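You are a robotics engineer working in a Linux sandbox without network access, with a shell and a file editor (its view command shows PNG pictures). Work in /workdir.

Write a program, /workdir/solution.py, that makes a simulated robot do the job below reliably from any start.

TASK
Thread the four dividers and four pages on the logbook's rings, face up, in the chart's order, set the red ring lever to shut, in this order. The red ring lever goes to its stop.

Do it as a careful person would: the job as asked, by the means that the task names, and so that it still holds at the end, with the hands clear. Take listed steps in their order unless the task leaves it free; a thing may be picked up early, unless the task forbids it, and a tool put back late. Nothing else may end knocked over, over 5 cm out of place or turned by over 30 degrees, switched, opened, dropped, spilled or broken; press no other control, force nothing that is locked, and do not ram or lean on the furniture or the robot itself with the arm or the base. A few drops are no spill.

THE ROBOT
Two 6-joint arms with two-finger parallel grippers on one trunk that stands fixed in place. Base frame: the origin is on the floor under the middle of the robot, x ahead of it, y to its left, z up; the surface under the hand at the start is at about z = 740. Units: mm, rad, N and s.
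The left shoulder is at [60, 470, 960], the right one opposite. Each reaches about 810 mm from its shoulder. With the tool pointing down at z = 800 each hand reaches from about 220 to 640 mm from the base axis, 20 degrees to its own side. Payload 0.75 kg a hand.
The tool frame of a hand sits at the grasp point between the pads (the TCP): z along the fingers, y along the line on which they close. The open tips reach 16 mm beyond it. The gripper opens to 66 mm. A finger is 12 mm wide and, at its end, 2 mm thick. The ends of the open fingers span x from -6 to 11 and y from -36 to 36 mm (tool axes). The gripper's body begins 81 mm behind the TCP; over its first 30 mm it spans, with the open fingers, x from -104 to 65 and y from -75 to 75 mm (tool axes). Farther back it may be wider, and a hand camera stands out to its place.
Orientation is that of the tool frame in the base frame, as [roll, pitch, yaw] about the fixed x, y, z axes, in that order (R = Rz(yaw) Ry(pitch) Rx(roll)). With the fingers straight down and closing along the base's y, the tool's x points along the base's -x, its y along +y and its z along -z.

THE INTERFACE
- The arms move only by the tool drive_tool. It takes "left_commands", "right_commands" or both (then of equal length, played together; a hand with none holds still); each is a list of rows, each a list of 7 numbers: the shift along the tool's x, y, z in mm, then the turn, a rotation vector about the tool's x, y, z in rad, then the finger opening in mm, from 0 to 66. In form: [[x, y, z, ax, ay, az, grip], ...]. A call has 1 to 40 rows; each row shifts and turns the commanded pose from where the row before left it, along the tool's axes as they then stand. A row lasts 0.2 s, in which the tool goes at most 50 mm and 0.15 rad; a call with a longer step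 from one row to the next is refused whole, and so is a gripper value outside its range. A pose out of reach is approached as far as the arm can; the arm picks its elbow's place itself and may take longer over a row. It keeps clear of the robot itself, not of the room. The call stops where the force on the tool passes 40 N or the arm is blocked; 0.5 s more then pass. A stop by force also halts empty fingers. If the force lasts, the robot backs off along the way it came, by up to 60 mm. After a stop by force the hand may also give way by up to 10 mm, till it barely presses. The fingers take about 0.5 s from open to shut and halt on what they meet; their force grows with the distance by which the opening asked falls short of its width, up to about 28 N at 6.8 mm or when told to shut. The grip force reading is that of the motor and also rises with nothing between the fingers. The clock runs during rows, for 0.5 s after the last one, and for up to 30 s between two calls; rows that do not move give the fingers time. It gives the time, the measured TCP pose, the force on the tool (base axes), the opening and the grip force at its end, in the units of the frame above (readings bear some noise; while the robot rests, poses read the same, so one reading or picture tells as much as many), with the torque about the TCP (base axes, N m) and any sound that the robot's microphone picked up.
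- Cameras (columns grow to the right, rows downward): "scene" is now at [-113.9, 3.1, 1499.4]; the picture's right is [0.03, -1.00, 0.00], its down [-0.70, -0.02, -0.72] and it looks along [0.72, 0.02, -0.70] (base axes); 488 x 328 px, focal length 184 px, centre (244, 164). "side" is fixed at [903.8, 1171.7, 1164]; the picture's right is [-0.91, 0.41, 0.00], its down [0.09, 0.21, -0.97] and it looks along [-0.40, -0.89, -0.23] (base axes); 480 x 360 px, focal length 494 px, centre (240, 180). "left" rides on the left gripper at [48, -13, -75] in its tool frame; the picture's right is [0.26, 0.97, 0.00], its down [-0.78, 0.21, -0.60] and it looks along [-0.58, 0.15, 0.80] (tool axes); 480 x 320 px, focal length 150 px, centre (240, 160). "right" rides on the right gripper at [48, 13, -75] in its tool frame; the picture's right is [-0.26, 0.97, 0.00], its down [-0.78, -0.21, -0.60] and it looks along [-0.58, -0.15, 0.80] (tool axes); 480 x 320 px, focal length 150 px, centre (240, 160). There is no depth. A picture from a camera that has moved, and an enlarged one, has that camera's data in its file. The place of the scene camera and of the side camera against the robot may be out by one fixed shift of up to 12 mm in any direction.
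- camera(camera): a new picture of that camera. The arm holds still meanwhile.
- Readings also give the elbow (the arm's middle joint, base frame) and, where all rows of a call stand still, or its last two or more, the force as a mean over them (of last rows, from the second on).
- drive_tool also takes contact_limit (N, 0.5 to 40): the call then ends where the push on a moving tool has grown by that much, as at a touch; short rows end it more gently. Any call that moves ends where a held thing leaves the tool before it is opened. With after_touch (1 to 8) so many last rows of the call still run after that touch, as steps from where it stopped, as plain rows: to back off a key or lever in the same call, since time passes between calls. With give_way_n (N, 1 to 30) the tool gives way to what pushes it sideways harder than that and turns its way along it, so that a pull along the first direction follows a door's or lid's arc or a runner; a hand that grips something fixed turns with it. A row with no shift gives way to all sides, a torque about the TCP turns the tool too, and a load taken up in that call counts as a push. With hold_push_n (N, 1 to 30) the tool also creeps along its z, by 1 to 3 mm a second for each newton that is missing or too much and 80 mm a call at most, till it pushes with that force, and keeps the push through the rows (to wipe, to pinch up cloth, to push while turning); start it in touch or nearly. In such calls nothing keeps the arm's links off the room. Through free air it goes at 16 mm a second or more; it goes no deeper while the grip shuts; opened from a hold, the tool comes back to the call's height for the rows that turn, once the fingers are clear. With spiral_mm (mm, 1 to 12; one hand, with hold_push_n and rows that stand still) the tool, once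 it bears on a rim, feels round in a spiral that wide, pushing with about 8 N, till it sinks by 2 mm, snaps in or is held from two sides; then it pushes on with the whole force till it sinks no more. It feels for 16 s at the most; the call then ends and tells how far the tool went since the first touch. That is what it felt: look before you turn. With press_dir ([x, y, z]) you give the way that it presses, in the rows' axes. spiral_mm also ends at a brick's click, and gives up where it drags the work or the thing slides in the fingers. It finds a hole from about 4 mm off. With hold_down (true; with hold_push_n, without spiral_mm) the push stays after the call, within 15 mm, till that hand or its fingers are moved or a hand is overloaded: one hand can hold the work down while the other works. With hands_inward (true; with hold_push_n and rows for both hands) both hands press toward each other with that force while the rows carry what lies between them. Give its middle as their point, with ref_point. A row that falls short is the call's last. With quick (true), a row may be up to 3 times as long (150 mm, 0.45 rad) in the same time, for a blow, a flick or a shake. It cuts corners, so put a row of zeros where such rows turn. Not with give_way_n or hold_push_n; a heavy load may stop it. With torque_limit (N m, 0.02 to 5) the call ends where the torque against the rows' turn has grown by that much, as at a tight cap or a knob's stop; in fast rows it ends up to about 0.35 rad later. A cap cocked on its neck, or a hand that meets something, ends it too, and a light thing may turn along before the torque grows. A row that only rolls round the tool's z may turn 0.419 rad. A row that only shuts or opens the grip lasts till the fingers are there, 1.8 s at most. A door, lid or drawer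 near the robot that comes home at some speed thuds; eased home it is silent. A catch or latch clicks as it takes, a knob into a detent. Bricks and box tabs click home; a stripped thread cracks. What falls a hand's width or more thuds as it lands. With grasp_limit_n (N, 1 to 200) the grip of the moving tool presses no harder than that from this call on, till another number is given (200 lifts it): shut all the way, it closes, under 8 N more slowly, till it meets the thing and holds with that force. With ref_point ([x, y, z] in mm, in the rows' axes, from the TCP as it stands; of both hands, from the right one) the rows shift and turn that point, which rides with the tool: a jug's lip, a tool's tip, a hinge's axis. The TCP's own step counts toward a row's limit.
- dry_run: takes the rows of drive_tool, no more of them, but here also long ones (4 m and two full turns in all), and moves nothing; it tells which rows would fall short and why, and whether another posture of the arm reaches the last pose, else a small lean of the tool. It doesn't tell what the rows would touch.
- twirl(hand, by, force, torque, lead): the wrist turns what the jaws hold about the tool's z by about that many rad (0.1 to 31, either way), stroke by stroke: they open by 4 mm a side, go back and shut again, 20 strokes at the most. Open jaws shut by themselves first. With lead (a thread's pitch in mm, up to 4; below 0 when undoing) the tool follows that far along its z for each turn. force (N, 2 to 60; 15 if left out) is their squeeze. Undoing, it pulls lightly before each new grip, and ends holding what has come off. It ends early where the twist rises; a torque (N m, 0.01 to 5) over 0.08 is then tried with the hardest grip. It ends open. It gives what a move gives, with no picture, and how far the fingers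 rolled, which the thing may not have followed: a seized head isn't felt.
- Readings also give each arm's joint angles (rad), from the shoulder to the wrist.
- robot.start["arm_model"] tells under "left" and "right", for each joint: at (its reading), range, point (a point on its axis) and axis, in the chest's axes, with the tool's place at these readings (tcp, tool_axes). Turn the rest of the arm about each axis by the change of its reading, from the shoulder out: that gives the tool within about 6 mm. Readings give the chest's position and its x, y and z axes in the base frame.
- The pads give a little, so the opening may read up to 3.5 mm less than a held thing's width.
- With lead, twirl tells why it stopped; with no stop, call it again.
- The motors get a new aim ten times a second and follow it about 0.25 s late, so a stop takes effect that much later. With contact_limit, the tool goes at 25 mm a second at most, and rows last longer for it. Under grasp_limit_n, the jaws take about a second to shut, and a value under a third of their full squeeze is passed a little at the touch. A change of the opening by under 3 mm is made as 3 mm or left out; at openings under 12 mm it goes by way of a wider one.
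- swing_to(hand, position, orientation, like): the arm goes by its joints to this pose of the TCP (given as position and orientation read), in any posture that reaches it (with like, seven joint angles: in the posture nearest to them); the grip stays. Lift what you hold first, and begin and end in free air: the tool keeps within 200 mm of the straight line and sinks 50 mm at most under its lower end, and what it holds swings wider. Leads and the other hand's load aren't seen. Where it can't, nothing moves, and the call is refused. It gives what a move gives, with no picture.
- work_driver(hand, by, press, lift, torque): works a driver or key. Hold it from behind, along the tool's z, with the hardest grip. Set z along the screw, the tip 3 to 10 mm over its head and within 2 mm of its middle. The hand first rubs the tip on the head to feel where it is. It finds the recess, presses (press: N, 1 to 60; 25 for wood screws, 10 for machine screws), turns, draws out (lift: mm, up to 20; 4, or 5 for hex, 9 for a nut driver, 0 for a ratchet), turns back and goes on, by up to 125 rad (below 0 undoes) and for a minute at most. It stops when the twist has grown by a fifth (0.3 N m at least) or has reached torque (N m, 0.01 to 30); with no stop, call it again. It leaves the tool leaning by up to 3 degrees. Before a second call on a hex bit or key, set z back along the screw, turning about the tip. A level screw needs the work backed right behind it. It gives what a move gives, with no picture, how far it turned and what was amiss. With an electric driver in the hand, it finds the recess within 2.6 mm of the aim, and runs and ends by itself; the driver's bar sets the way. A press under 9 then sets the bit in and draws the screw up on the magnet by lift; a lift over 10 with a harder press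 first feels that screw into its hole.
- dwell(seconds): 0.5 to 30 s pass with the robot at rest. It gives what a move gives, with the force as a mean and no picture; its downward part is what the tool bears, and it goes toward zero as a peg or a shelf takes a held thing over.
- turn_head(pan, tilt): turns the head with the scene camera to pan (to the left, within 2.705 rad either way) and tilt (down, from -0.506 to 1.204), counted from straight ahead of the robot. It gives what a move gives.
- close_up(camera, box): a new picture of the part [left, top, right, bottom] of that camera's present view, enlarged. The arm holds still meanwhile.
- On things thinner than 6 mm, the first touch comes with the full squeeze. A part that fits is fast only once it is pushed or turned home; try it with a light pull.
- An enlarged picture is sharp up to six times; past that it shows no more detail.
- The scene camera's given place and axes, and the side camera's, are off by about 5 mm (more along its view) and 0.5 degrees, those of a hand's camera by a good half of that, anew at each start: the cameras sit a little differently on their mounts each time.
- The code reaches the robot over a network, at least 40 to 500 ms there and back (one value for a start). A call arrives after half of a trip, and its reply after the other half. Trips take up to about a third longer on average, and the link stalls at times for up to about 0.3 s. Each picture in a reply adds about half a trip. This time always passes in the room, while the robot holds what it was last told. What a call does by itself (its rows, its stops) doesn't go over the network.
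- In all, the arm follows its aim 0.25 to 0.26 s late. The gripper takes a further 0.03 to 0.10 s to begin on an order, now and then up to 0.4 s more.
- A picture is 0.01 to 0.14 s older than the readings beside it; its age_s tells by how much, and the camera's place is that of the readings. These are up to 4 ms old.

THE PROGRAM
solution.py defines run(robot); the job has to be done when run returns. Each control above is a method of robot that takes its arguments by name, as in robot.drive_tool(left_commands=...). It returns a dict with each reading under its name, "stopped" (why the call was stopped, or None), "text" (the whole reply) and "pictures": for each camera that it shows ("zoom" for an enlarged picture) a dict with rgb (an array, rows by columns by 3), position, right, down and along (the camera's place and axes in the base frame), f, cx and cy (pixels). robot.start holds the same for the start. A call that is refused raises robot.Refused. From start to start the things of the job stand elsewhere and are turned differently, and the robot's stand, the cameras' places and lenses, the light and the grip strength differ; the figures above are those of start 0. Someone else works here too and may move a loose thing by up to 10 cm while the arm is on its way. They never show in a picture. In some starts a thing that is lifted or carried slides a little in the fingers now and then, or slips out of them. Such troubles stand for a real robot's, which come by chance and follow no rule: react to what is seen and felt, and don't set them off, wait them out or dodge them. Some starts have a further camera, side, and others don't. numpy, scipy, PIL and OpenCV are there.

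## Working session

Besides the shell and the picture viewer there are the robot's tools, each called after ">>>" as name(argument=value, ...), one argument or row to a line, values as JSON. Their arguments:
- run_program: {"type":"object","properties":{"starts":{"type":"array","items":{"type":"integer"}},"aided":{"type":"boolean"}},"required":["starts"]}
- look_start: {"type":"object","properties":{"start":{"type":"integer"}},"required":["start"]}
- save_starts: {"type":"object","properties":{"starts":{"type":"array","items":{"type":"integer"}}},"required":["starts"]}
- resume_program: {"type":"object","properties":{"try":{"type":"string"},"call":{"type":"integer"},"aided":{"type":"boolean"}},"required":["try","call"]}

Start 0 reads:
time: 0.0
left_position: [344.3, 82.2, 993.7]
left_orientation: [3.131, -0.009, 3.14]
left_force: [-0.1, 0.1, -0.9]
left_ft_torque: [-0.01, -0.02, 0.0]
left_width: 66.1
left_gripper_force: 0.1
left_joint angles: [0.937, 0.449, 0.0, 1.161, 0.002, 1.548, 0.935]
left_elbow: [168.9, 322.0, 1205.2]
right_position: [344.0, -237.4, 986.1]
right_orientation: [-3.135, -0.007, -3.14]
right_force: [-1.1, 0.2, 0.6]
right_ft_torque: [-0.02, 0.01, 0.02]
right_width: 66.1
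right_gripper_force: 0.1
right_joint angles: [0.686, 0.059, 0.0, 1.747, 0.0, 1.346, 0.682]
right_elbow: [119.9, -421.1, 1255.9]
chest position: [0.0, 0.0, 960.0]
chest axes: [[1.0, -0.0002, 0.0], [0.0002, 1.0, 0.0], [0.0, 0.0, 1.0]]
head pan, tilt: [0.033, 0.771]
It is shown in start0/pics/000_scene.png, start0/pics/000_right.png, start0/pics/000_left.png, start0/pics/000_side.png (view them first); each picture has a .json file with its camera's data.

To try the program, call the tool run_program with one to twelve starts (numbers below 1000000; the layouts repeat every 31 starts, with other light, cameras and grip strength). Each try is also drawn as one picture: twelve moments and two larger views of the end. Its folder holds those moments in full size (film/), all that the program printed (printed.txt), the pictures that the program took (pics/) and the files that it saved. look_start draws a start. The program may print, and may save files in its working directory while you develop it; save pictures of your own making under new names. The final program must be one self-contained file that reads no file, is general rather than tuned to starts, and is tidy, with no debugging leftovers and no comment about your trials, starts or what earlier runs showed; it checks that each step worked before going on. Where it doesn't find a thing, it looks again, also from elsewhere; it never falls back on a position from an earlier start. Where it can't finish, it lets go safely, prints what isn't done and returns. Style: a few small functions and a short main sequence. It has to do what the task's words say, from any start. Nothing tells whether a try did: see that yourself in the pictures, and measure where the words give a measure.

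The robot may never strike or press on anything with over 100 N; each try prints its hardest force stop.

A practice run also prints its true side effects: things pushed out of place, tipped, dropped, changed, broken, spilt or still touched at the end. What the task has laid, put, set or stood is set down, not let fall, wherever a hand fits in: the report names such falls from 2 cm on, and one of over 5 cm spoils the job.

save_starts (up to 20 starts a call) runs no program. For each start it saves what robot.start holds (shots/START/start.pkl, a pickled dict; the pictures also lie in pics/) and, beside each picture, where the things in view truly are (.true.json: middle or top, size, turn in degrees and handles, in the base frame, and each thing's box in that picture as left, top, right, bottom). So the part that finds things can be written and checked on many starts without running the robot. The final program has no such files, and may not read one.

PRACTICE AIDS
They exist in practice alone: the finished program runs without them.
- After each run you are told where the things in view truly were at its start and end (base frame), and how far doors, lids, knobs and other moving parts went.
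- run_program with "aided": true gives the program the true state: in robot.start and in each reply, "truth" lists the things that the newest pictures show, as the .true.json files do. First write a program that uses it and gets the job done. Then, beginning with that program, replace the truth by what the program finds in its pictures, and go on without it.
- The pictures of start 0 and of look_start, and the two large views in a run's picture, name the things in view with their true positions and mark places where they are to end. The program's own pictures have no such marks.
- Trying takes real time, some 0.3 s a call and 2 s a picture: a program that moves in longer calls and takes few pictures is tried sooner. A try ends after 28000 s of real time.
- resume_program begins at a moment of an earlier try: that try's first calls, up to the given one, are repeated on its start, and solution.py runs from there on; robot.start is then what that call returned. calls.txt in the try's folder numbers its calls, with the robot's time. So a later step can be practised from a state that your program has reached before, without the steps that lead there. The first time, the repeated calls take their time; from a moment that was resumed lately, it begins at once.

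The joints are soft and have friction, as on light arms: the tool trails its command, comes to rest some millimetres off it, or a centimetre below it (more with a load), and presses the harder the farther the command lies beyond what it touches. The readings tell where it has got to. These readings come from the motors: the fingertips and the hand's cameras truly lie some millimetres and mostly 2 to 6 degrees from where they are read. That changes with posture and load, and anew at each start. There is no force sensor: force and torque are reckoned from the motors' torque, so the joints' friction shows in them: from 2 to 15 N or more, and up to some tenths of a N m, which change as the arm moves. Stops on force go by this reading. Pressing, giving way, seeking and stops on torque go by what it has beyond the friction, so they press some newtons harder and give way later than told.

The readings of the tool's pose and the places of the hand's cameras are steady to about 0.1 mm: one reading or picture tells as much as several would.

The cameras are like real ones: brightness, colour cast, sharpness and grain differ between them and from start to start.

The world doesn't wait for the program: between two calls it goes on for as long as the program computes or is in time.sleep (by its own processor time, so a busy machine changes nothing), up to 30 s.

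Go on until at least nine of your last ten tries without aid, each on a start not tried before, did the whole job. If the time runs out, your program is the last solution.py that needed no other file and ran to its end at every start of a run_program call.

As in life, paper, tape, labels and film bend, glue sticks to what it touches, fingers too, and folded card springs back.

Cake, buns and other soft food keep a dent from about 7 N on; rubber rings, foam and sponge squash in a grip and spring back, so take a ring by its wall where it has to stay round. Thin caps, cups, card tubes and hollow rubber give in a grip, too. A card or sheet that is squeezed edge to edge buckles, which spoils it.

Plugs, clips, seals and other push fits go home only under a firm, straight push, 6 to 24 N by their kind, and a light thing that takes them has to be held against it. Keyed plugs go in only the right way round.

```bash
cd /workdir; ls -laR . | head -50; cat start0/pics/*.json; nproc; free -g; python3 -c "import cv2, scipy, numpy; print(cv2.__version__, scipy.__version__, numpy.__version__)"
```

```text
.:
total 16
drwxr-xr-x  4 agent agent 4096 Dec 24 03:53 .
drwxr-xr-x 22 root  root  4096 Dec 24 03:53 ..
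drwxr-xr-x  2 agent agent 4096 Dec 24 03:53 pics
drwxr-xr-x  3 agent agent 4096 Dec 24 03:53 start0

./pics:
total 8
drwxr-xr-x 2 agent agent 4096 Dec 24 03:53 .
drwxr-xr-x 4 agent agent 4096 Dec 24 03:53 ..

./start0:
total 12
drwxr-xr-x 3 agent agent 4096 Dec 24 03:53 .
drwxr-xr-x 4 agent agent 4096 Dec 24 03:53 ..
drwxr-xr-x 2 agent agent 4096 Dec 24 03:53 pics

./start0/pics:
total 992
drwxr-xr-x 2 agent agent   4096 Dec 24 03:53 .
drwxr-xr-x 3 agent agent   4096 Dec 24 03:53 ..
-rw-r--r-- 1 agent agent    194 Jan  1  1970 000_left.json
-rw-r--r-- 1 agent agent 231472 Jan  1  1970 000_left.png
-rw-r--r-- 1 agent agent    199 Jan  1  1970 000_right.json
-rw-r--r-- 1 agent agent 263056 Jan  1  1970 000_right.png
-rw-r--r-- 1 agent agent    193 Jan  1  1970 000_scene.json
-rw-r--r-- 1 agent agent 218606 Jan  1  1970 000_scene.png
-rw-r--r-- 1 agent agent    194 Jan  1  1970 000_side.json
-rw-r--r-- 1 agent agent 269782 Jan  1  1970 000_side.png
{"position": [295.6, 68.0, 1069.9], "right": [-0.2556, 0.9667, 0.0123], "down": [0.7813, 0.199, 0.5916], "along": [0.5694, 0.1609, -0.8062], "f": 149.6, "cx": 240.0, "cy": 160.0, "age_s": 0.049}{"position": [296.0, -223.5, 1060.1], "right": [0.2522, 0.9677, -0.0086], "down": [0.7807, -0.1982, 0.5927], "along": [0.5717, -0.1562, -0.8054], "f": 149.6, "cx": 240.0, "cy": 160.0, "age_s": 0.026}{"position": [-113.9, 3.1, 1499.4], "right": [0.0335, -0.9994, 0.0], "down": [-0.6966, -0.0234, -0.7171], "along": [0.7167, 0.024, -0.697], "f": 183.9, "cx": 244.0, "cy": 164.0, "age_s": 0.042}{"position": [903.8, 1171.7, 1164.0], "right": [-0.9139, 0.406, 0.0], "down": [0.0936, 0.2108, -0.973], "along": [-0.395, -0.8892, -0.2307], "f": 494.5, "cx": 240.0, "cy": 180.0, "age_s": 0.065}2
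               total        used        free      shared  buff/cache   available
Mem:               3           0           3           0           0           3
Swap:              0           0           0
4.12.0 1.16.1 2.3.5
```

View /workdir/start0/pics/000_scene.png

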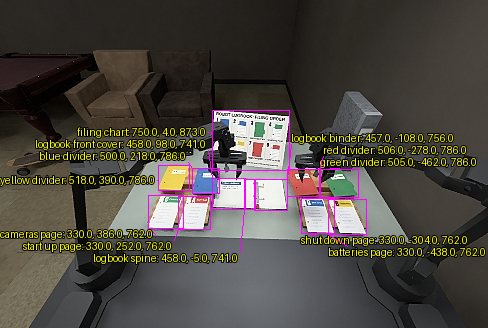

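View /workdir/start0/pics/000_right.png

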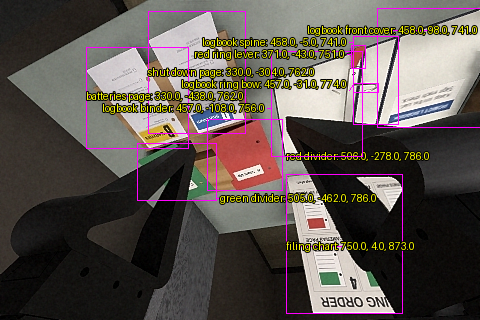

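View /workdir/start0/pics/000_left.png

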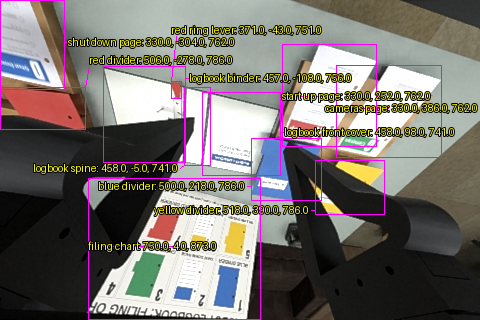

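View /workdir/start0/pics/000_side.png

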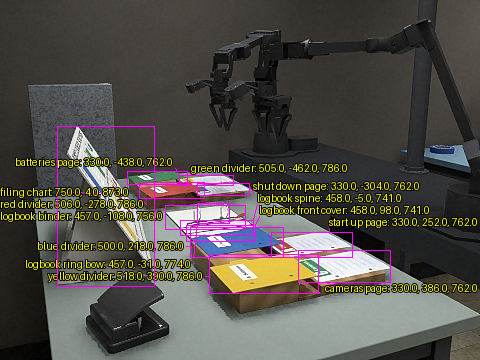

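>>> save_starts(
  starts=[0,1,2,3,4,5,6,7,8,9,10,11,12,13,14,15],
)

```text
shots/0: start.pkl, pics/000_scene.true.json, pics/000_right.true.json, pics/000_left.true.json, pics/000_side.true.json
shots/1: start.pkl, pics/000_scene.true.json, pics/000_right.true.json, pics/000_left.true.json, pics/000_side.true.json
shots/2: start.pkl, pics/000_scene.true.json, pics/000_right.true.json, pics/000_left.true.json, pics/000_side.true.json
shots/3: start.pkl, pics/000_scene.true.json, pics/000_right.true.json, pics/000_left.true.json, pics/000_side.true.json
shots/4: start.pkl, pics/000_scene.true.json, pics/000_right.true.json, pics/000_left.true.json, pics/000_side.true.json
shots/5: start.pkl, pics/000_scene.true.json, pics/000_right.true.json, pics/000_left.true.json, pics/000_side.true.json
shots/6: start.pkl, pics/000_scene.true.json, pics/000_right.true.json, pics/000_left.true.json, pics/000_side.true.json
shots/7: start.pkl, pics/000_scene.true.json, pics/000_right.true.json, pics/000_left.true.json, pics/000_side.true.json
shots/8: start.pkl, pics/000_scene.true.json, pics/000_right.true.json, pics/000_left.true.json, pics/000_side.true.json
shots/9: start.pkl, pics/000_scene.true.json, pics/000_right.true.json, pics/000_left.true.json, pics/000_side.true.json
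shots/10: start.pkl, pics/000_scene.true.json, pics/000_right.true.json, pics/000_left.true.json, pics/000_side.true.json
shots/11: start.pkl, pics/000_scene.true.json, pics/000_right.true.json, pics/000_left.true.json, pics/000_side.true.json
shots/12: start.pkl, pics/000_scene.true.json, pics/000_right.true.json, pics/000_left.true.json, pics/000_side.true.json
shots/13: start.pkl, pics/000_scene.true.json, pics/000_right.true.json, pics/000_left.true.json, pics/000_side.true.json
shots/14: start.pkl, pics/000_scene.true.json, pics/000_right.true.json, pics/000_left.true.json, pics/000_side.true.json
shots/15: start.pkl, pics/000_scene.true.json, pics/000_right.true.json, pics/000_left.true.json, pics/000_side.true.json
```

```bash
cd /workdir; ls -R shots/0; for c in scene right; do python3 -c "
import json,sys
d=json.load(open('shots/0/pics/000_$c.true.json'))
print(type(d))
if isinstance(d,dict):
  for k,v in d.items():
    if isinstance(v,list):
      print(k)
      for t in v: print('  ',t)
    else: print(k,v)
else:
  for t in d: print(t)
"; done; python3 -c "
import pickle
d=pickle.load(open('shots/0/start.pkl','rb'))
for k,v in d.items():
  if k!='pictures': print(k,repr(v))
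for k,v in d['pictures'].items(): print(k,{a:(b.shape if a=='rgb' else b) for a,b in v.items()})
"
```

```text
shots/0:
pics
start.pkl

shots/0/pics:
000_left.json
000_left.png
000_left.true.json
000_right.json
000_right.png
000_right.true.json
000_scene.json
000_scene.png
000_scene.true.json
000_side.json
000_side.png
000_side.true.json
<class 'dict'>
time_s 0.0
things
   {'name': 'blue divider', 'centre': [500.0, 218.0, 786.0], 'size': [128.0, 171.0, 2.0], 'yaw': -88.0, 'tilt': 0, 'foot_top_z': [785.0, 787.0], 'box': [192, 168, 219, 193]}
   {'name': 'shut down page', 'centre': [330.0, -304.0, 762.0], 'corners': [[415.0, -362.0, 762.0], [415.0, -254.0, 762.0], [244.0, -254.0, 761.0], [244.0, -362.0, 762.0]], 'top_z': 763.0, 'own_corners': [[244.0, -254.0, 761.0], [244.0, -362.0, 762.0], [415.0, -362.0, 762.0], [415.0, -254.0, 762.0]], 'lies_open': 1.0, 'box': [301, 198, 334, 233]}
   {'name': 'green divider', 'centre': [505.0, -462.0, 786.0], 'size': [128.0, 171.0, 2.0], 'yaw': -82.0, 'tilt': 0, 'foot_top_z': [785.0, 787.0], 'box': [320, 169, 358, 197]}
   {'name': 'cameras page', 'centre': [330.0, 386.0, 762.0], 'corners': [[416.0, 328.0, 762.0], [416.0, 436.0, 762.0], [245.0, 436.0, 761.0], [245.0, 328.0, 761.0]], 'top_z': 763.0, 'own_corners': [[245.0, 436.0, 761.0], [245.0, 328.0, 761.0], [416.0, 328.0, 762.0], [416.0, 436.0, 762.0]], 'lies_open': 1.0, 'box': [148, 195, 183, 228]}
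   {'name': 'yellow divider', 'centre': [518.0, 390.0, 786.0], 'size': [128.0, 171.0, 2.0], 'yaw': -90.0, 'tilt': 0, 'foot_top_z': [785.0, 787.0], 'box': [158, 165, 189, 190]}
   {'name': 'batteries page', 'centre': [330.0, -438.0, 762.0], 'corners': [[415.0, -496.0, 762.0], [415.0, -388.0, 762.0], [244.0, -388.0, 761.0], [244.0, -496.0, 761.0]], 'top_z': 763.0, 'own_corners': [[244.0, -388.0, 761.0], [244.0, -496.0, 761.0], [415.0, -496.0, 762.0], [415.0, -388.0, 762.0]], 'lies_open': 1.0, 'box': [328, 199, 366, 234]}
   {'name': 'red divider', 'centre': [506.0, -278.0, 786.0], 'size': [128.0, 171.0, 2.0], 'yaw': -83.0, 'tilt': 0, 'foot_top_z': [785.0, 787.0], 'box': [287, 169, 319, 196]}
   {'name': 'start up page', 'centre': [330.0, 252.0, 762.0], 'corners': [[416.0, 194.0, 762.0], [416.0, 302.0, 762.0], [245.0, 302.0, 761.0], [245.0, 194.0, 761.0]], 'top_z': 763.0, 'own_corners': [[245.0, 302.0, 761.0], [245.0, 194.0, 761.0], [416.0, 194.0, 762.0], [416.0, 302.0, 762.0]], 'lies_open': 1.0, 'box': [178, 196, 210, 229]}
   {'name': 'logbook binder', 'centre': [457.0, -108.0, 756.0], 'size': [156.0, 190.0, 32.0], 'yaw': -90.0, 'tilt': 0, 'foot_top_z': [740.0, 772.0], 'box': [254, 179, 287, 210]}
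   {'name': 'red ring lever', 'centre': [371.0, -43.0, 751.0], 'handles': [[361.0, -43.0, 754.0]], 'moves': 'turns', 'axis': [0.0, -1.0, 0.0], 'pivot': [386.0, -43.0, 746.0], 'now': 45.0, 'shut_open': [0.0, 45.0]}
   {'name': 'logbook ring bow', 'centre': [457.0, -31.0, 774.0], 'moves': 'turns', 'axis': [-1.0, 0.0, 0.0], 'pivot': [457.0, -44.0, 746.0], 'now': 45.0, 'shut_open': [0.0, 45.0]}
   {'name': 'logbook front cover', 'centre': [458.0, 98.0, 741.0], 'moves': 'turns', 'axis': [1.0, 0.0, 0.0], 'pivot': [458.0, 20.0, 743.0], 'now': -0.0, 'shut_open': [90.0, 0.0], 'box': [212, 178, 245, 209]}
   {'name': 'logbook spine', 'centre': [458.0, -5.0, 741.0], 'moves': 'turns', 'axis': [1.0, 0.0, 0.0], 'pivot': [457.0, -30.0, 743.0], 'now': -0.0, 'shut_open': [90.0, 0.0], 'box': [244, 179, 255, 209]}
   {'name': 'filing chart', 'centre': [750.0, 4.0, 873.0], 'size': [420.0, 193.0, 265.0], 'yaw': -98.0, 'tilt': 0, 'foot_top_z': [740.0, 1005.0], 'box': [212, 110, 289, 170]}
<class 'dict'>
time_s 0.0
things
   {'name': 'blue divider', 'centre': [500.0, 218.0, 786.0], 'size': [128.0, 171.0, 2.0], 'yaw': -88.0, 'tilt': 0, 'foot_top_z': [785.0, 787.0]}
   {'name': 'shut down page', 'centre': [330.0, -304.0, 762.0], 'corners': [[415.0, -362.0, 762.0], [415.0, -254.0, 762.0], [244.0, -254.0, 761.0], [244.0, -362.0, 762.0]], 'top_z': 763.0, 'own_corners': [[244.0, -254.0, 761.0], [244.0, -362.0, 762.0], [415.0, -362.0, 762.0], [415.0, -254.0, 762.0]], 'lies_open': 1.0, 'box': [148, 11, 245, 133]}
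   {'name': 'green divider', 'centre': [505.0, -462.0, 786.0], 'size': [128.0, 171.0, 2.0], 'yaw': -82.0, 'tilt': 0, 'foot_top_z': [785.0, 787.0], 'box': [137, 143, 216, 200]}
   {'name': 'cameras page', 'centre': [330.0, 386.0, 762.0], 'corners': [[416.0, 328.0, 762.0], [416.0, 436.0, 762.0], [245.0, 436.0, 761.0], [245.0, 328.0, 761.0]], 'top_z': 763.0, 'own_corners': [[245.0, 436.0, 761.0], [245.0, 328.0, 761.0], [416.0, 328.0, 762.0], [416.0, 436.0, 762.0]], 'lies_open': 1.0}
   {'name': 'yellow divider', 'centre': [518.0, 390.0, 786.0], 'size': [128.0, 171.0, 2.0], 'yaw': -90.0, 'tilt': 0, 'foot_top_z': [785.0, 787.0]}
   {'name': 'batteries page', 'centre': [330.0, -438.0, 762.0], 'corners': [[415.0, -496.0, 762.0], [415.0, -388.0, 762.0], [244.0, -388.0, 761.0], [244.0, -496.0, 761.0]], 'top_z': 763.0, 'own_corners': [[244.0, -388.0, 761.0], [244.0, -496.0, 761.0], [415.0, -496.0, 762.0], [415.0, -388.0, 762.0]], 'lies_open': 1.0, 'box': [86, 47, 188, 148]}
   {'name': 'red divider', 'centre': [506.0, -278.0, 786.0], 'size': [128.0, 171.0, 2.0], 'yaw': -83.0, 'tilt': 0, 'foot_top_z': [785.0, 787.0], 'box': [207, 119, 282, 190]}
   {'name': 'start up page', 'centre': [330.0, 252.0, 762.0], 'corners': [[416.0, 194.0, 762.0], [416.0, 302.0, 762.0], [245.0, 302.0, 761.0], [245.0, 194.0, 761.0]], 'top_z': 763.0, 'own_corners': [[245.0, 302.0, 761.0], [245.0, 194.0, 761.0], [416.0, 194.0, 762.0], [416.0, 302.0, 762.0]], 'lies_open': 1.0}
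   {'name': 'logbook binder', 'centre': [457.0, -108.0, 756.0], 'size': [156.0, 190.0, 32.0], 'yaw': -90.0, 'tilt': 0, 'foot_top_z': [740.0, 772.0], 'box': [271, 51, 362, 156]}
   {'name': 'red ring lever', 'centre': [371.0, -43.0, 751.0], 'handles': [[361.0, -43.0, 754.0]], 'moves': 'turns', 'axis': [0.0, -1.0, 0.0], 'pivot': [386.0, -43.0, 746.0], 'now': 45.0, 'shut_open': [0.0, 45.0], 'box': [351, 45, 365, 68]}
   {'name': 'logbook ring bow', 'centre': [457.0, -31.0, 774.0], 'moves': 'turns', 'axis': [-1.0, 0.0, 0.0], 'pivot': [457.0, -44.0, 746.0], 'now': 45.0, 'shut_open': [0.0, 45.0], 'box': [353, 83, 378, 92]}
   {'name': 'logbook front cover', 'centre': [458.0, 98.0, 741.0], 'moves': 'turns', 'axis': [1.0, 0.0, 0.0], 'pivot': [458.0, 20.0, 743.0], 'now': -0.0, 'shut_open': [90.0, 0.0], 'box': [377, 8, 480, 127]}
   {'name': 'logbook spine', 'centre': [458.0, -5.0, 741.0], 'moves': 'turns', 'axis': [1.0, 0.0, 0.0], 'pivot': [457.0, -30.0, 743.0], 'now': -0.0, 'shut_open': [90.0, 0.0], 'box': [353, 36, 398, 124]}
   {'name': 'filing chart', 'centre': [750.0, 4.0, 873.0], 'size': [420.0, 193.0, 265.0], 'yaw': -98.0, 'tilt': 0, 'foot_top_z': [740.0, 1005.0], 'box': [286, 174, 402, 313]}
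stopped None
text 'time: 0.0\nleft_position: [344.3, 82.2, 993.7]\nleft_orientation: [3.131, -0.009, 3.14]\nleft_force: [-0.1, 0.1, -0.9]\nleft_ft_torque: [-0.01, -0.02, 0.0]\nleft_width: 66.1\nleft_gripper_force: 0.1\nleft_joint angles: [0.937, 0.449, 0.0, 1.161, 0.002, 1.548, 0.935]\nleft_elbow: [168.9, 322.0, 1205.2]\nright_position: [344.0, -237.4, 986.1]\nright_orientation: [-3.135, -0.007, -3.14]\nright_force: [-1.1, 0.2, 0.6]\nright_ft_torque: [-0.02, 0.01, 0.02]\nright_width: 66.1\nright_gripper_force: 0.1\nright_joint angles: [0.686, 0.059, 0.0, 1.747, 0.0, 1.346, 0.682]\nright_elbow: [119.9, -421.1, 1255.9]\nchest position: [0.0, 0.0, 960.0]\nchest axes: [[1.0, -0.0002, 0.0], [0.0002, 1.0, 0.0], [0.0, 0.0, 1.0]]\nhead pan, tilt: [0.033, 0.771]'
time 0.0
left_position [344.3, 82.2, 993.7]
left_orientation [3.131, -0.009, 3.14]
left_force [-0.1, 0.1, -0.9]
left_ft_torque [-0.01, -0.02, 0.0]
left_width 66.1
left_gripper_force 0.1
left_joint angles [0.937, 0.449, 0.0, 1.161, 0.002, 1.548, 0.935]
left_elbow [168.9, 322.0, 1205.2]
right_position [344.0, -237.4, 986.1]
right_orientation [-3.135, -0.007, -3.14]
right_force [-1.1, 0.2, 0.6]
right_ft_torque [-0.02, 0.01, 0.02]
right_width 66.1
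right_gripper_force 0.1
right_joint angles [0.686, 0.059, 0.0, 1.747, 0.0, 1.346, 0.682]
right_elbow [119.9, -421.1, 1255.9]
chest position [0.0, 0.0, 960.0]
chest axes [[1.0, -0.0002, 0.0], [0.0002, 1.0, 0.0], [0.0, 0.0, 1.0]]
head pan, tilt [0.033, 0.771]
arm_model {'left': {'at': [0.93742, 0.44768, 0.0, 1.16047, 0.00157, 1.54758, 0.93497], 'range': [[-3.05433, 3.05433], [-1.81514, 1.22173], [0.0, 0.0], [0.03491, 3.10669], [-3.05433, 3.05433], [-1.8326, 2.19911], [-3.05433, 3.05433]], 'point': [[60.0, 470.0, -48.0], [60.0, 470.0, 0.0], [60.0, 470.0, 0.0], [168.6, 322.0, 244.7], [286.9, 161.0, 237.2], [346.1, 80.4, 233.4], [345.1, 81.5, 128.7]], 'axis': [[0.0, 0.0, -1.0], [0.806, 0.5919, 0.0], [0.0, 0.0, 0.0], [0.806, 0.5919, 0.0], [-0.5915, 0.8055, 0.0374], [0.806, 0.5919, -0.0015], [0.0096, -0.0105, 0.9999]], 'slides': [False, False, False, False, False, False, False], 'tcp': [344.2, 82.5, 33.7], 'tool_axes': [[-1.0, 0.0016, 0.0088], [0.0017, 0.9999, 0.0105], [-0.0088, 0.0105, -0.9999]]}, 'right': {'at': [0.68626, 0.05934, 0.0, 1.7469, -0.00035, 1.3453, 0.68312], 'range': [[-3.05433, 3.05433], [-1.81514, 1.22173], [0.0, 0.0], [0.03491, 3.10669], [-3.05433, 3.05433], [-1.8326, 2.19911], [-3.05433, 3.05433]], 'point': [[60.0, -470.0, -48.1], [60.0, -470.0, 0.0], [60.0, -470.0, 0.0], [119.7, -421.1, 295.9], [270.2, -297.8, 249.3], [345.4, -236.2, 226.0], [344.6, -236.9, 121.2]], 'axis': [[0.0, 0.0, 1.0], [-0.6337, 0.7736, 0.0], [0.0, 0.0, 0.0], [-0.6337, 0.7736, 0.0], [0.7523, 0.6162, -0.2332], [-0.6337, 0.7735, -0.0003], [-0.0074, -0.0065, -1.0]], 'slides': [False, False, False, False, False, False, False], 'tcp': [344.0, -237.5, 26.2], 'tool_axes': [[-1.0, -0.0025, 0.0067], [-0.0026, 1.0, -0.0065], [-0.0066, -0.0065, -1.0]]}}
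scene {'position': array([-113.9,    3.1, 1499.4]), 'right': array([ 0.0335, -0.9994,  0.    ]), 'down': array([-0.6966, -0.0234, -0.7171]), 'along': array([ 0.7167,  0.024 , -0.697 ]), 'f': 183.9, 'cx': 244.0, 'cy': 164.0, 'age_s': 0.042, 'rgb': (328, 488, 3)}
right {'position': array([ 296. , -223.5, 1060.1]), 'right': array([ 0.2522,  0.9677, -0.0086]), 'down': array([ 0.7807, -0.1982,  0.5927]), 'along': array([ 0.5717, -0.1562, -0.8054]), 'f': 149.6, 'cx': 240.0, 'cy': 160.0, 'age_s': 0.026, 'rgb': (320, 480, 3)}
left {'position': array([ 295.6,   68. , 1069.9]), 'right': array([-0.2556,  0.9667,  0.0123]), 'down': array([0.7813, 0.199 , 0.5916]), 'along': array([ 0.5694,  0.1609, -0.8062]), 'f': 149.6, 'cx': 240.0, 'cy': 160.0, 'age_s': 0.049, 'rgb': (320, 480, 3)}
side {'position': array([ 903.8, 1171.7, 1164. ]), 'right': array([-0.9139,  0.406 ,  0.    ]), 'down': array([ 0.0936,  0.2108, -0.973 ]), 'along': array([-0.395 , -0.8892, -0.2307]), 'f': 494.5, 'cx': 240.0, 'cy': 180.0, 'age_s': 0.065, 'rgb': (360, 480, 3)}
```

>>> save_starts(
  starts=[16,17,18,19,20,21,22,23,24,25,26,27,28,29,30],
)

```text
shots/16: start.pkl, pics/000_scene.true.json, pics/000_right.true.json, pics/000_left.true.json, pics/000_side.true.json
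shots/17: start.pkl, pics/000_scene.true.json, pics/000_right.true.json, pics/000_left.true.json, pics/000_side.true.json
shots/18: start.pkl, pics/000_scene.true.json, pics/000_right.true.json, pics/000_left.true.json, pics/000_side.true.json
shots/19: start.pkl, pics/000_scene.true.json, pics/000_right.true.json, pics/000_left.true.json, pics/000_side.true.json
shots/20: start.pkl, pics/000_scene.true.json, pics/000_right.true.json, pics/000_left.true.json, pics/000_side.true.json
shots/21: start.pkl, pics/000_scene.true.json, pics/000_right.true.json, pics/000_left.true.json, pics/000_side.true.json
shots/22: start.pkl, pics/000_scene.true.json, pics/000_right.true.json, pics/000_left.true.json, pics/000_side.true.json
shots/23: start.pkl, pics/000_scene.true.json, pics/000_right.true.json, pics/000_left.true.json, pics/000_side.true.json
shots/24: start.pkl, pics/000_scene.true.json, pics/000_right.true.json, pics/000_left.true.json, pics/000_side.true.json
shots/25: start.pkl, pics/000_scene.true.json, pics/000_right.true.json, pics/000_left.true.json, pics/000_side.true.json
shots/26: start.pkl, pics/000_scene.true.json, pics/000_right.true.json, pics/000_left.true.json, pics/000_side.true.json
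shots/27: start.pkl, pics/000_scene.true.json, pics/000_right.true.json, pics/000_left.true.json, pics/000_side.true.json
shots/28: start.pkl, pics/000_scene.true.json, pics/000_right.true.json, pics/000_left.true.json, pics/000_side.true.json
shots/29: start.pkl, pics/000_scene.true.json, pics/000_right.true.json, pics/000_left.true.json, pics/000_side.true.json
shots/30: start.pkl, pics/000_scene.true.json, pics/000_right.true.json, pics/000_left.true.json, pics/000_side.true.json
```

```bash
cd /workdir; cat > /tmp/summ.py <<'E'
import json,pickle,numpy as np
for s in range(31):
    d=json.load(open(f'shots/{s}/pics/000_scene.true.json'))['things']
    st=pickle.load(open(f'shots/{s}/start.pkl','rb'))
    print('== start',s,st['left_position'],st['right_position'],st['head pan, tilt'],list(st['pictures']),[st['pictures'][k]['f'] for k in st['pictures']], st['chest position'])
    for t in sorted(d,key=lambda t:t['name']):
        n=t['name']
        if 'divider' in n or 'binder' in n or 'chart' in n: print('   ',n,t['centre'],t['yaw'],t['size'],t['tilt'])
        elif 'page' in n:
            c=np.array(t['own_corners']); e=c[3]-c[0]
            print('   ',n,t['centre'],round(np.degrees(np.arctan2(e[1],e[0])),1),c[0])
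        elif 'lever' in n: print('   ',n,t['pivot'],t['handles'],t['now'])
E
python3 /tmp/summ.py | head -200
```

```text
== start 0 [344.3, 82.2, 993.7] [344.0, -237.4, 986.1] [0.033, 0.771] ['scene', 'right', 'left', 'side'] [183.9, 149.6, 149.6, 494.5] [0.0, 0.0, 960.0]
    batteries page [330.0, -438.0, 762.0] 0.0 [ 244. -388.  761.]
    blue divider [500.0, 218.0, 786.0] -88.0 [128.0, 171.0, 2.0] 0
    cameras page [330.0, 386.0, 762.0] 0.0 [245. 436. 761.]
    filing chart [750.0, 4.0, 873.0] -98.0 [420.0, 193.0, 265.0] 0
    green divider [505.0, -462.0, 786.0] -82.0 [128.0, 171.0, 2.0] 0
    logbook binder [457.0, -108.0, 756.0] -90.0 [156.0, 190.0, 32.0] 0
    red divider [506.0, -278.0, 786.0] -83.0 [128.0, 171.0, 2.0] 0
    red ring lever [386.0, -43.0, 746.0] [[361.0, -43.0, 754.0]] 45.0
    shut down page [330.0, -304.0, 762.0] 0.0 [ 244. -254.  761.]
    start up page [330.0, 252.0, 762.0] 0.0 [245. 302. 761.]
    yellow divider [518.0, 390.0, 786.0] -90.0 [128.0, 171.0, 2.0] 0
== start 1 [270.6, 104.5, 1061.0] [381.4, -170.6, 983.3] [0.014, 0.946] ['scene', 'right', 'left', 'side'] [239.6, 149.6, 149.6, 469.5] [0.1, 0.2, 959.9]
    batteries page [380.0, -388.0, 762.0] 0.0 [ 294. -338.  761.]
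    blue divider [564.0, 289.0, 786.0] -91.0 [128.0, 171.0, 2.0] 0
    cameras page [380.0, 436.0, 762.0] 0.0 [295. 486. 761.]
    green divider [547.0, -414.0, 786.0] -90.0 [128.0, 171.0, 2.0] 0
    logbook binder [458.0, -73.0, 756.0] -97.0 [156.0, 190.0, 32.0] 0
    red divider [568.0, -250.0, 786.0] -90.0 [128.0, 171.0, 2.0] 0
    red ring lever [395.0, -1.0, 746.0] [[370.0, 2.0, 754.0]] 45.0
    shut down page [380.0, -254.0, 762.0] 0.0 [ 294. -204.  761.]
    start up page [380.0, 302.0, 762.0] 0.0 [295. 352. 761.]
    yellow divider [547.0, 438.0, 786.0] -87.0 [128.0, 171.0, 2.0] 0
== start 2 [369.7, 195.1, 1033.1] [263.9, -120.1, 1067.7] [0.073, 1.037] ['scene', 'right', 'left', 'side'] [232.5, 149.6, 149.6, 491.8] [0.1, 0.1, 960.0]
    batteries page [380.0, -388.0, 762.0] 0.0 [ 294. -338.  761.]
    blue divider [564.0, 279.0, 786.0] -93.0 [128.0, 171.0, 2.0] 0
    cameras page [380.0, 436.0, 762.0] 0.0 [295. 486. 761.]
    green divider [549.0, -412.0, 786.0] -92.0 [128.0, 171.0, 2.0] 0
    logbook binder [459.0, -68.0, 756.0] -94.0 [156.0, 190.0, 32.0] 0
    red divider [560.0, -251.0, 786.0] -90.0 [128.0, 171.0, 2.0] 0
    red ring lever [393.0, 0.0, 746.0] [[367.0, 2.0, 754.0]] 45.0
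    shut down page [380.0, -254.0, 762.0] 0.0 [ 294. -204.  761.]
    start up page [380.0, 302.0, 762.0] 0.0 [295. 352. 761.]
    yellow divider [566.0, 442.0, 786.0] -94.0 [128.0, 171.0, 2.0] 0
== start 3 [268.8, 110.0, 1073.3] [406.3, -223.6, 1020.7] [0.054, 0.885] ['scene', 'right', 'left', 'side'] [225.0, 149.6, 149.6, 494.5] [0.1, -0.1, 959.9]
    batteries page [380.0, -388.0, 762.0] 0.0 [ 295. -338.  761.]
    blue divider [565.0, 286.0, 786.0] -91.0 [128.0, 171.0, 2.0] 0
    cameras page [380.0, 436.0, 762.0] 0.0 [295. 486. 761.]
    green divider [558.0, -407.0, 786.0] -91.0 [128.0, 171.0, 2.0] 0
    logbook binder [510.0, -64.0, 756.0] -88.0 [156.0, 190.0, 32.0] 0
    red divider [569.0, -247.0, 786.0] -91.0 [128.0, 171.0, 2.0] 0
    red ring lever [436.0, -2.0, 746.0] [[411.0, -3.0, 754.0]] 45.0
    shut down page [380.0, -254.0, 762.0] 0.0 [ 295. -204.  761.]
    start up page [380.0, 302.0, 762.0] 0.0 [295. 352. 761.]
    yellow divider [564.0, 455.0, 786.0] -87.0 [128.0, 171.0, 2.0] 0
== start 4 [319.7, 153.8, 1039.2] [377.3, -180.1, 996.7] [0.115, 0.852] ['scene', 'right', 'left', 'side'] [204.4, 149.6, 149.6, 494.5] [-0.2, 0.0, 960.2]
    batteries page [380.0, -388.0, 762.0] 0.0 [ 294. -338.  761.]
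    blue divider [566.0, 292.0, 786.0] -91.0 [128.0, 171.0, 2.0] 0
    cameras page [380.0, 436.0, 762.0] 0.0 [295. 486. 761.]
    green divider [566.0, -406.0, 786.0] -83.0 [128.0, 171.0, 2.0] 0
    logbook binder [439.0, -72.0, 756.0] -100.0 [156.0, 190.0, 32.0] 0
    red divider [568.0, -250.0, 786.0] -90.0 [128.0, 171.0, 2.0] 0
    red ring lever [380.0, 3.0, 746.0] [[355.0, 8.0, 754.0]] 45.0
    shut down page [380.0, -254.0, 762.0] 0.0 [ 294. -204.  761.]
    start up page [380.0, 302.0, 762.0] 0.0 [295. 352. 761.]
    yellow divider [565.0, 443.0, 786.0] -89.0 [128.0, 171.0, 2.0] 0
== start 5 [273.7, 96.7, 1056.5] [325.8, -138.5, 1028.5] [0.028, 0.942] ['scene', 'right', 'left', 'side'] [221.0, 149.6, 149.6, 461.8] [-0.1, -0.1, 959.9]
    batteries page [380.0, -388.0, 762.0] 0.0 [ 294. -338.  761.]
    blue divider [561.0, 287.0, 786.0] -87.0 [128.0, 171.0, 2.0] 0
    cameras page [380.0, 436.0, 762.0] 0.0 [295. 486. 761.]
    green divider [549.0, -389.0, 786.0] -91.0 [128.0, 171.0, 2.0] 0
    logbook binder [450.0, -63.0, 756.0] -97.0 [156.0, 190.0, 32.0] 0
    red divider [558.0, -235.0, 786.0] -88.0 [128.0, 171.0, 2.0] 0
    red ring lever [387.0, 10.0, 746.0] [[362.0, 13.0, 754.0]] 45.0
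    shut down page [380.0, -254.0, 762.0] 0.0 [ 294. -204.  761.]
    start up page [380.0, 302.0, 762.0] 0.0 [295. 352. 761.]
    yellow divider [558.0, 451.0, 786.0] -82.0 [128.0, 171.0, 2.0] 0
== start 6 [275.9, 90.6, 1055.9] [378.2, -177.7, 988.4] [0.003, 0.798] ['scene', 'right', 'left', 'side'] [203.5, 149.6, 149.6, 494.5] [0.0, -0.0, 960.0]
    batteries page [380.0, -388.0, 762.0] 0.0 [ 294. -338.  761.]
    blue divider [552.0, 281.0, 786.0] -85.0 [128.0, 171.0, 2.0] 0
    cameras page [380.0, 436.0, 762.0] 0.0 [295. 486. 761.]
    green divider [561.0, -409.0, 786.0] -83.0 [128.0, 171.0, 2.0] 0
    logbook binder [437.0, -65.0, 756.0] -101.0 [156.0, 190.0, 32.0] 0
    red divider [568.0, -250.0, 786.0] -90.0 [128.0, 171.0, 2.0] 0
    red ring lever [379.0, 11.0, 746.0] [[354.0, 16.0, 754.0]] 45.0
    shut down page [380.0, -254.0, 762.0] 0.0 [ 294. -204.  761.]
    start up page [380.0, 302.0, 762.0] 0.0 [295. 352. 761.]
    yellow divider [547.0, 449.0, 786.0] -81.0 [128.0, 171.0, 2.0] 0
== start 7 [266.7, 114.7, 1074.3] [273.4, -96.6, 1066.9] [0.051, 0.932] ['scene', 'right', 'left', 'side'] [231.0, 149.6, 149.6, 480.8] [0.0, 0.0, 960.0]
    batteries page [380.0, -388.0, 762.0] 0.0 [ 294. -338.  761.]
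    blue divider [546.0, 267.0, 786.0] -96.0 [128.0, 171.0, 2.0] 0
    cameras page [380.0, 436.0, 762.0] 0.0 [295. 486. 761.]
    green divider [537.0, -426.0, 786.0] -90.0 [128.0, 171.0, 2.0] 0
    logbook binder [473.0, -83.0, 756.0] -95.0 [156.0, 190.0, 32.0] 0
    red divider [568.0, -250.0, 786.0] -90.0 [128.0, 171.0, 2.0] 0
    red ring lever [408.0, -13.0, 746.0] [[382.0, -11.0, 754.0]] 45.0
    shut down page [380.0, -254.0, 762.0] 0.0 [ 294. -204.  761.]
    start up page [380.0, 302.0, 762.0] 0.0 [295. 352. 761.]
    yellow divider [554.0, 450.0, 786.0] -89.0 [128.0, 171.0, 2.0] 0
== start 8 [270.3, 106.2, 1074.2] [373.4, -187.1, 1007.5] [0.075, 0.953] ['scene', 'right', 'left', 'side'] [241.5, 149.6, 149.6, 467.6] [-0.0, 0.1, 960.0]
    batteries page [380.0, -388.0, 762.0] 0.0 [ 294. -338.  761.]
    blue divider [541.0, 300.0, 786.0] -90.0 [128.0, 171.0, 2.0] 0
    cameras page [380.0, 436.0, 762.0] 0.0 [295. 486. 761.]
    green divider [548.0, -408.0, 786.0] -91.0 [128.0, 171.0, 2.0] 0
    logbook binder [480.0, -75.0, 756.0] -84.0 [156.0, 190.0, 32.0] 0
    red divider [568.0, -250.0, 786.0] -90.0 [128.0, 171.0, 2.0] 0
    red ring lever [402.0, -19.0, 746.0] [[377.0, -22.0, 754.0]] 45.0
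    shut down page [380.0, -254.0, 762.0] 0.0 [ 294. -204.  761.]
    start up page [380.0, 302.0, 762.0] 0.0 [295. 352. 761.]
    yellow divider [553.0, 458.0, 786.0] -93.0 [128.0, 171.0, 2.0] 0
== start 9 [316.0, 160.3, 1043.3] [264.1, -121.1, 1071.3] [0.066, 0.92] ['scene', 'right', 'left', 'side'] [245.7, 149.6, 149.6, 494.5] [0.1, -0.1, 960.1]
    batteries page [380.0, -388.0, 762.0] 0.0 [ 295. -338.  761.]
    blue divider [553.0, 284.0, 786.0] -83.0 [128.0, 171.0, 2.0] 0
    cameras page [380.0, 436.0, 762.0] 0.0 [295. 486. 761.]
    green divider [552.0, -410.0, 786.0] -96.0 [128.0, 171.0, 2.0] 0
    logbook binder [446.0, -87.0, 756.0] -93.0 [156.0, 190.0, 32.0] 0
    red divider [554.0, -253.0, 786.0] -90.0 [128.0, 171.0, 2.0] 0
    red ring lever [379.0, -19.0, 746.0] [[353.0, -18.0, 754.0]] 45.0
    shut down page [380.0, -254.0, 762.0] 0.0 [ 295. -204.  761.]
    start up page [380.0, 302.0, 762.0] 0.0 [295. 352. 761.]
    yellow divider [565.0, 453.0, 786.0] -94.0 [128.0, 171.0, 2.0] 0
== start 10 [343.2, 87.5, 979.8] [340.0, -319.8, 1064.5] [-0.201, 0.939] ['scene', 'right', 'left', 'side'] [189.5, 149.6, 149.6, 453.0] [-0.1, -0.1, 959.8]
    batteries page [380.0, -488.0, 762.0] 0.0 [ 295. -438.  761.]
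    blue divider [548.0, 171.0, 786.0] -85.0 [128.0, 171.0, 2.0] 0
    cameras page [380.0, 336.0, 762.0] 0.0 [295. 386. 761.]
    green divider [545.0, -516.0, 786.0] -88.0 [128.0, 171.0, 2.0] 0
    logbook binder [418.0, -182.0, 756.0] -91.0 [156.0, 190.0, 32.0] 0
    red divider [568.0, -350.0, 786.0] -90.0 [128.0, 171.0, 2.0] 0
    red ring lever [349.0, -117.0, 746.0] [[323.0, -116.0, 754.0]] 45.0
    shut down page [380.0, -354.0, 762.0] 0.0 [ 295. -304.  761.]
    start up page [380.0, 202.0, 762.0] 0.0 [295. 252. 761.]
    yellow divider [560.0, 341.0, 786.0] -96.0 [128.0, 171.0, 2.0] 0
== start 11 [331.9, 124.9, 1056.8] [380.2, -173.8, 968.5] [-0.08, 0.778] ['scene', 'right', 'left', 'side'] [214.0, 149.6, 149.6, 442.1] [-0.1, 0.2, 959.9]
    batteries page [380.0, -388.0, 762.0] 0.0 [ 295. -338.  761.]
    blue divider [552.0, 300.0, 786.0] -91.0 [128.0, 171.0, 2.0] 0
    cameras page [380.0, 436.0, 762.0] 0.0 [295. 486. 761.]
    green divider [569.0, -391.0, 786.0] -91.0 [128.0, 171.0, 2.0] 0
    logbook binder [457.0, -63.0, 756.0] -95.0 [156.0, 190.0, 32.0] 0
    red divider [553.0, -243.0, 786.0] -91.0 [128.0, 171.0, 2.0] 0
    red ring lever [392.0, 8.0, 746.0] [[367.0, 10.0, 754.0]] 45.0
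    shut down page [380.0, -254.0, 762.0] 0.0 [ 295. -204.  761.]
    start up page [380.0, 302.0, 762.0] 0.0 [295. 352. 761.]
    yellow divider [543.0, 457.0, 786.0] -85.0 [128.0, 171.0, 2.0] 0
== start 12 [422.3, 204.5, 974.4] [364.8, -204.9, 1015.1] [0.192, 1.019] ['scene', 'right', 'left', 'side'] [194.2, 149.6, 149.6, 494.5] [-0.2, -0.1, 960.1]
    batteries page [380.0, -388.0, 762.0] 0.0 [ 294. -338.  761.]
    blue divider [568.0, 290.0, 786.0] -90.0 [128.0, 171.0, 2.0] 0
    cameras page [380.0, 436.0, 762.0] 0.0 [295. 486. 761.]
    green divider [549.0, -404.0, 786.0] -92.0 [128.0, 171.0, 2.0] 0
    logbook binder [517.0, -75.0, 756.0] -90.0 [156.0, 190.0, 32.0] 0
    red divider [568.0, -250.0, 786.0] -90.0 [128.0, 171.0, 2.0] 0
    red ring lever [446.0, -10.0, 746.0] [[421.0, -10.0, 754.0]] 45.0
    shut down page [380.0, -254.0, 762.0] 0.0 [ 294. -204.  761.]
    start up page [380.0, 302.0, 762.0] 0.0 [295. 352. 761.]
    yellow divider [550.0, 443.0, 786.0] -97.0 [128.0, 171.0, 2.0] 0
== start 13 [342.5, 90.8, 1023.8] [339.2, -245.4, 1075.3] [0.096, 0.834] ['scene', 'right', 'left', 'side'] [199.1, 149.6, 149.6, 494.5] [-0.0, -0.0, 959.9]
    batteries page [380.0, -438.0, 762.0] 0.0 [ 294. -388.  761.]
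    blue divider [568.0, 240.0, 786.0] -90.0 [128.0, 171.0, 2.0] 0
    cameras page [380.0, 386.0, 762.0] 0.0 [295. 436. 761.]
    green divider [557.0, -461.0, 786.0] -86.0 [128.0, 171.0, 2.0] 0
    logbook binder [485.0, -135.0, 756.0] -89.0 [156.0, 190.0, 32.0] 0
    red divider [568.0, -300.0, 786.0] -90.0 [128.0, 171.0, 2.0] 0
    red ring lever [412.0, -72.0, 746.0] [[387.0, -73.0, 754.0]] 45.0
    shut down page [380.0, -304.0, 762.0] 0.0 [ 294. -254.  761.]
    start up page [380.0, 252.0, 762.0] 0.0 [295. 302. 761.]
    yellow divider [549.0, 395.0, 786.0] -82.0 [128.0, 171.0, 2.0] 0
== start 14 [268.5, 110.5, 1076.0] [323.3, -144.5, 1012.1] [0.059, 0.764] ['scene', 'right', 'left', 'side'] [212.6, 149.6, 149.6, 494.5] [0.1, 0.0, 960.0]
    batteries page [380.0, -388.0, 762.0] 0.0 [ 294. -338.  761.]
    blue divider [558.0, 288.0, 786.0] -91.0 [128.0, 171.0, 2.0] 0
    cameras page [380.0, 436.0, 762.0] 0.0 [295. 486. 761.]
    green divider [562.0, -423.0, 786.0] -86.0 [128.0, 171.0, 2.0] 0
    logbook binder [458.0, -71.0, 756.0] -100.0 [156.0, 190.0, 32.0] 0
    red divider [540.0, -250.0, 786.0] -90.0 [128.0, 171.0, 2.0] 0
    red ring lever [399.0, 5.0, 746.0] [[374.0, 9.0, 754.0]] 45.0
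    shut down page [380.0, -254.0, 762.0] 0.0 [ 294. -204.  761.]
    start up page [380.0, 302.0, 762.0] 0.0 [295. 352. 761.]
    yellow divider [558.0, 444.0, 786.0] -88.0 [128.0, 171.0, 2.0] 0
== start 15 [333.0, 121.5, 1023.2] [348.4, -231.8, 997.3] [-0.089, 0.864] ['scene', 'right', 'left', 'side'] [214.7, 149.6, 149.6, 494.5] [0.0, -0.1, 960.1]
    batteries page [330.0, -438.0, 762.0] 0.0 [ 244. -388.  761.]
    blue divider [506.0, 236.0, 786.0] -88.0 [128.0, 171.0, 2.0] 0
    cameras page [330.0, 386.0, 762.0] 0.0 [245. 436. 761.]
    green divider [519.0, -444.0, 786.0] -89.0 [128.0, 171.0, 2.0] 0
    logbook binder [455.0, -124.0, 756.0] -93.0 [156.0, 190.0, 32.0] 0
    red divider [518.0, -300.0, 786.0] -90.0 [128.0, 171.0, 2.0] 0
    red ring lever [387.0, -57.0, 746.0] [[361.0, -56.0, 754.0]] 45.0
    shut down page [330.0, -304.0, 762.0] 0.0 [ 244. -254.  761.]
    start up page [330.0, 252.0, 762.0] 0.0 [245. 302. 761.]
    yellow divider [491.0, 409.0, 786.0] -81.0 [128.0, 171.0, 2.0] 0
== start 16 [274.4, 93.4, 1055.7] [333.4, -118.2, 1013.1] [0.08, 0.887] ['scene', 'right', 'left', 'side'] [213.7, 149.6, 149.6, 494.5] [-0.1, -0.1, 960.0]
    batteries page [380.0, -388.0, 762.0] 0.0 [ 294. -338.  761.]
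    blue divider [553.0, 269.0, 786.0] -97.0 [128.0, 171.0, 2.0] 0
    cameras page [380.0, 436.0, 762.0] 0.0 [295. 486. 761.]
    green divider [547.0, -413.0, 786.0] -90.0 [128.0, 171.0, 2.0] 0
    logbook binder [516.0, -63.0, 756.0] -89.0 [156.0, 190.0, 32.0] 0
    red divider [568.0, -250.0, 786.0] -90.0 [128.0, 171.0, 2.0] 0
    red ring lever [444.0, 1.0, 746.0] [[419.0, 0.0, 754.0]] 45.0
    shut down page [380.0, -254.0, 762.0] 0.0 [ 294. -204.  761.]
    start up page [380.0, 302.0, 762.0] 0.0 [295. 352. 761.]
    yellow divider [545.0, 444.0, 786.0] -85.0 [128.0, 171.0, 2.0] 0
== start 17 [346.2, 73.8, 998.5] [345.0, -235.6, 1005.7] [-0.087, 0.761] ['scene', 'right', 'left', 'side'] [213.5, 149.6, 149.6, 494.5] [0.0, -0.2, 960.2]
    batteries page [330.0, -438.0, 762.0] 0.0 [ 244. -388.  761.]
    blue divider [510.0, 231.0, 786.0] -83.0 [128.0, 171.0, 2.0] 0
    cameras page [330.0, 386.0, 762.0] 0.0 [245. 436. 761.]
    green divider [507.0, -453.0, 786.0] -92.0 [128.0, 171.0, 2.0] 0
    logbook binder [440.0, -111.0, 756.0] -88.0 [156.0, 190.0, 32.0] 0
    red divider [506.0, -287.0, 786.0] -86.0 [128.0, 171.0, 2.0] 0
    red ring lever [367.0, -50.0, 746.0] [[342.0, -51.0, 754.0]] 45.0
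    shut down page [330.0, -304.0, 762.0] 0.0 [ 244. -254.  761.]
    start up page [330.0, 252.0, 762.0] 0.0 [245. 302. 761.]
    yellow divider [512.0, 400.0, 786.0] -89.0 [128.0, 171.0, 2.0] 0
== start 18 [329.0, 131.7, 1015.9] [320.8, -151.0, 1035.4] [0.045, 0.75] ['scene', 'right', 'left', 'side'] [237.5, 149.6, 149.6, 475.6] [0.0, 0.1, 960.0]Traceback (most recent call last):
  File "/tmp/summ.py", line 8, in <module>
    if 'divider' in n or 'binder' in n or 'chart' in n: print('   ',n,t['centre'],t['yaw'],t['size'],t['tilt'])
                                                        ~~~~~^^^^^^^^^^^^^^^^^^^^^^^^^^^^^^^^^^^^^^^^^^^^^^^^^^
BrokenPipeError: [Errno 32] Broken pipe
```

```bash
cd /workdir; cat > /tmp/m.py <<'E'
import pickle,numpy as np,cv2
ims=[]
for s in range(12):
    st=pickle.load(open(f'shots/{s}/start.pkl','rb'))
    im=st['pictures']['scene']['rgb'][90:260,120:390]
    ims.append(cv2.resize(im,None,fx=2,fy=2,interpolation=cv2.INTER_CUBIC))
g=np.vstack([np.hstack(ims[i:i+3]) for i in range(0,12,3)])
cv2.imwrite('/tmp/a.png',g[...,::-1])
E
python3 /tmp/m.py
```

```text
(no output)
```

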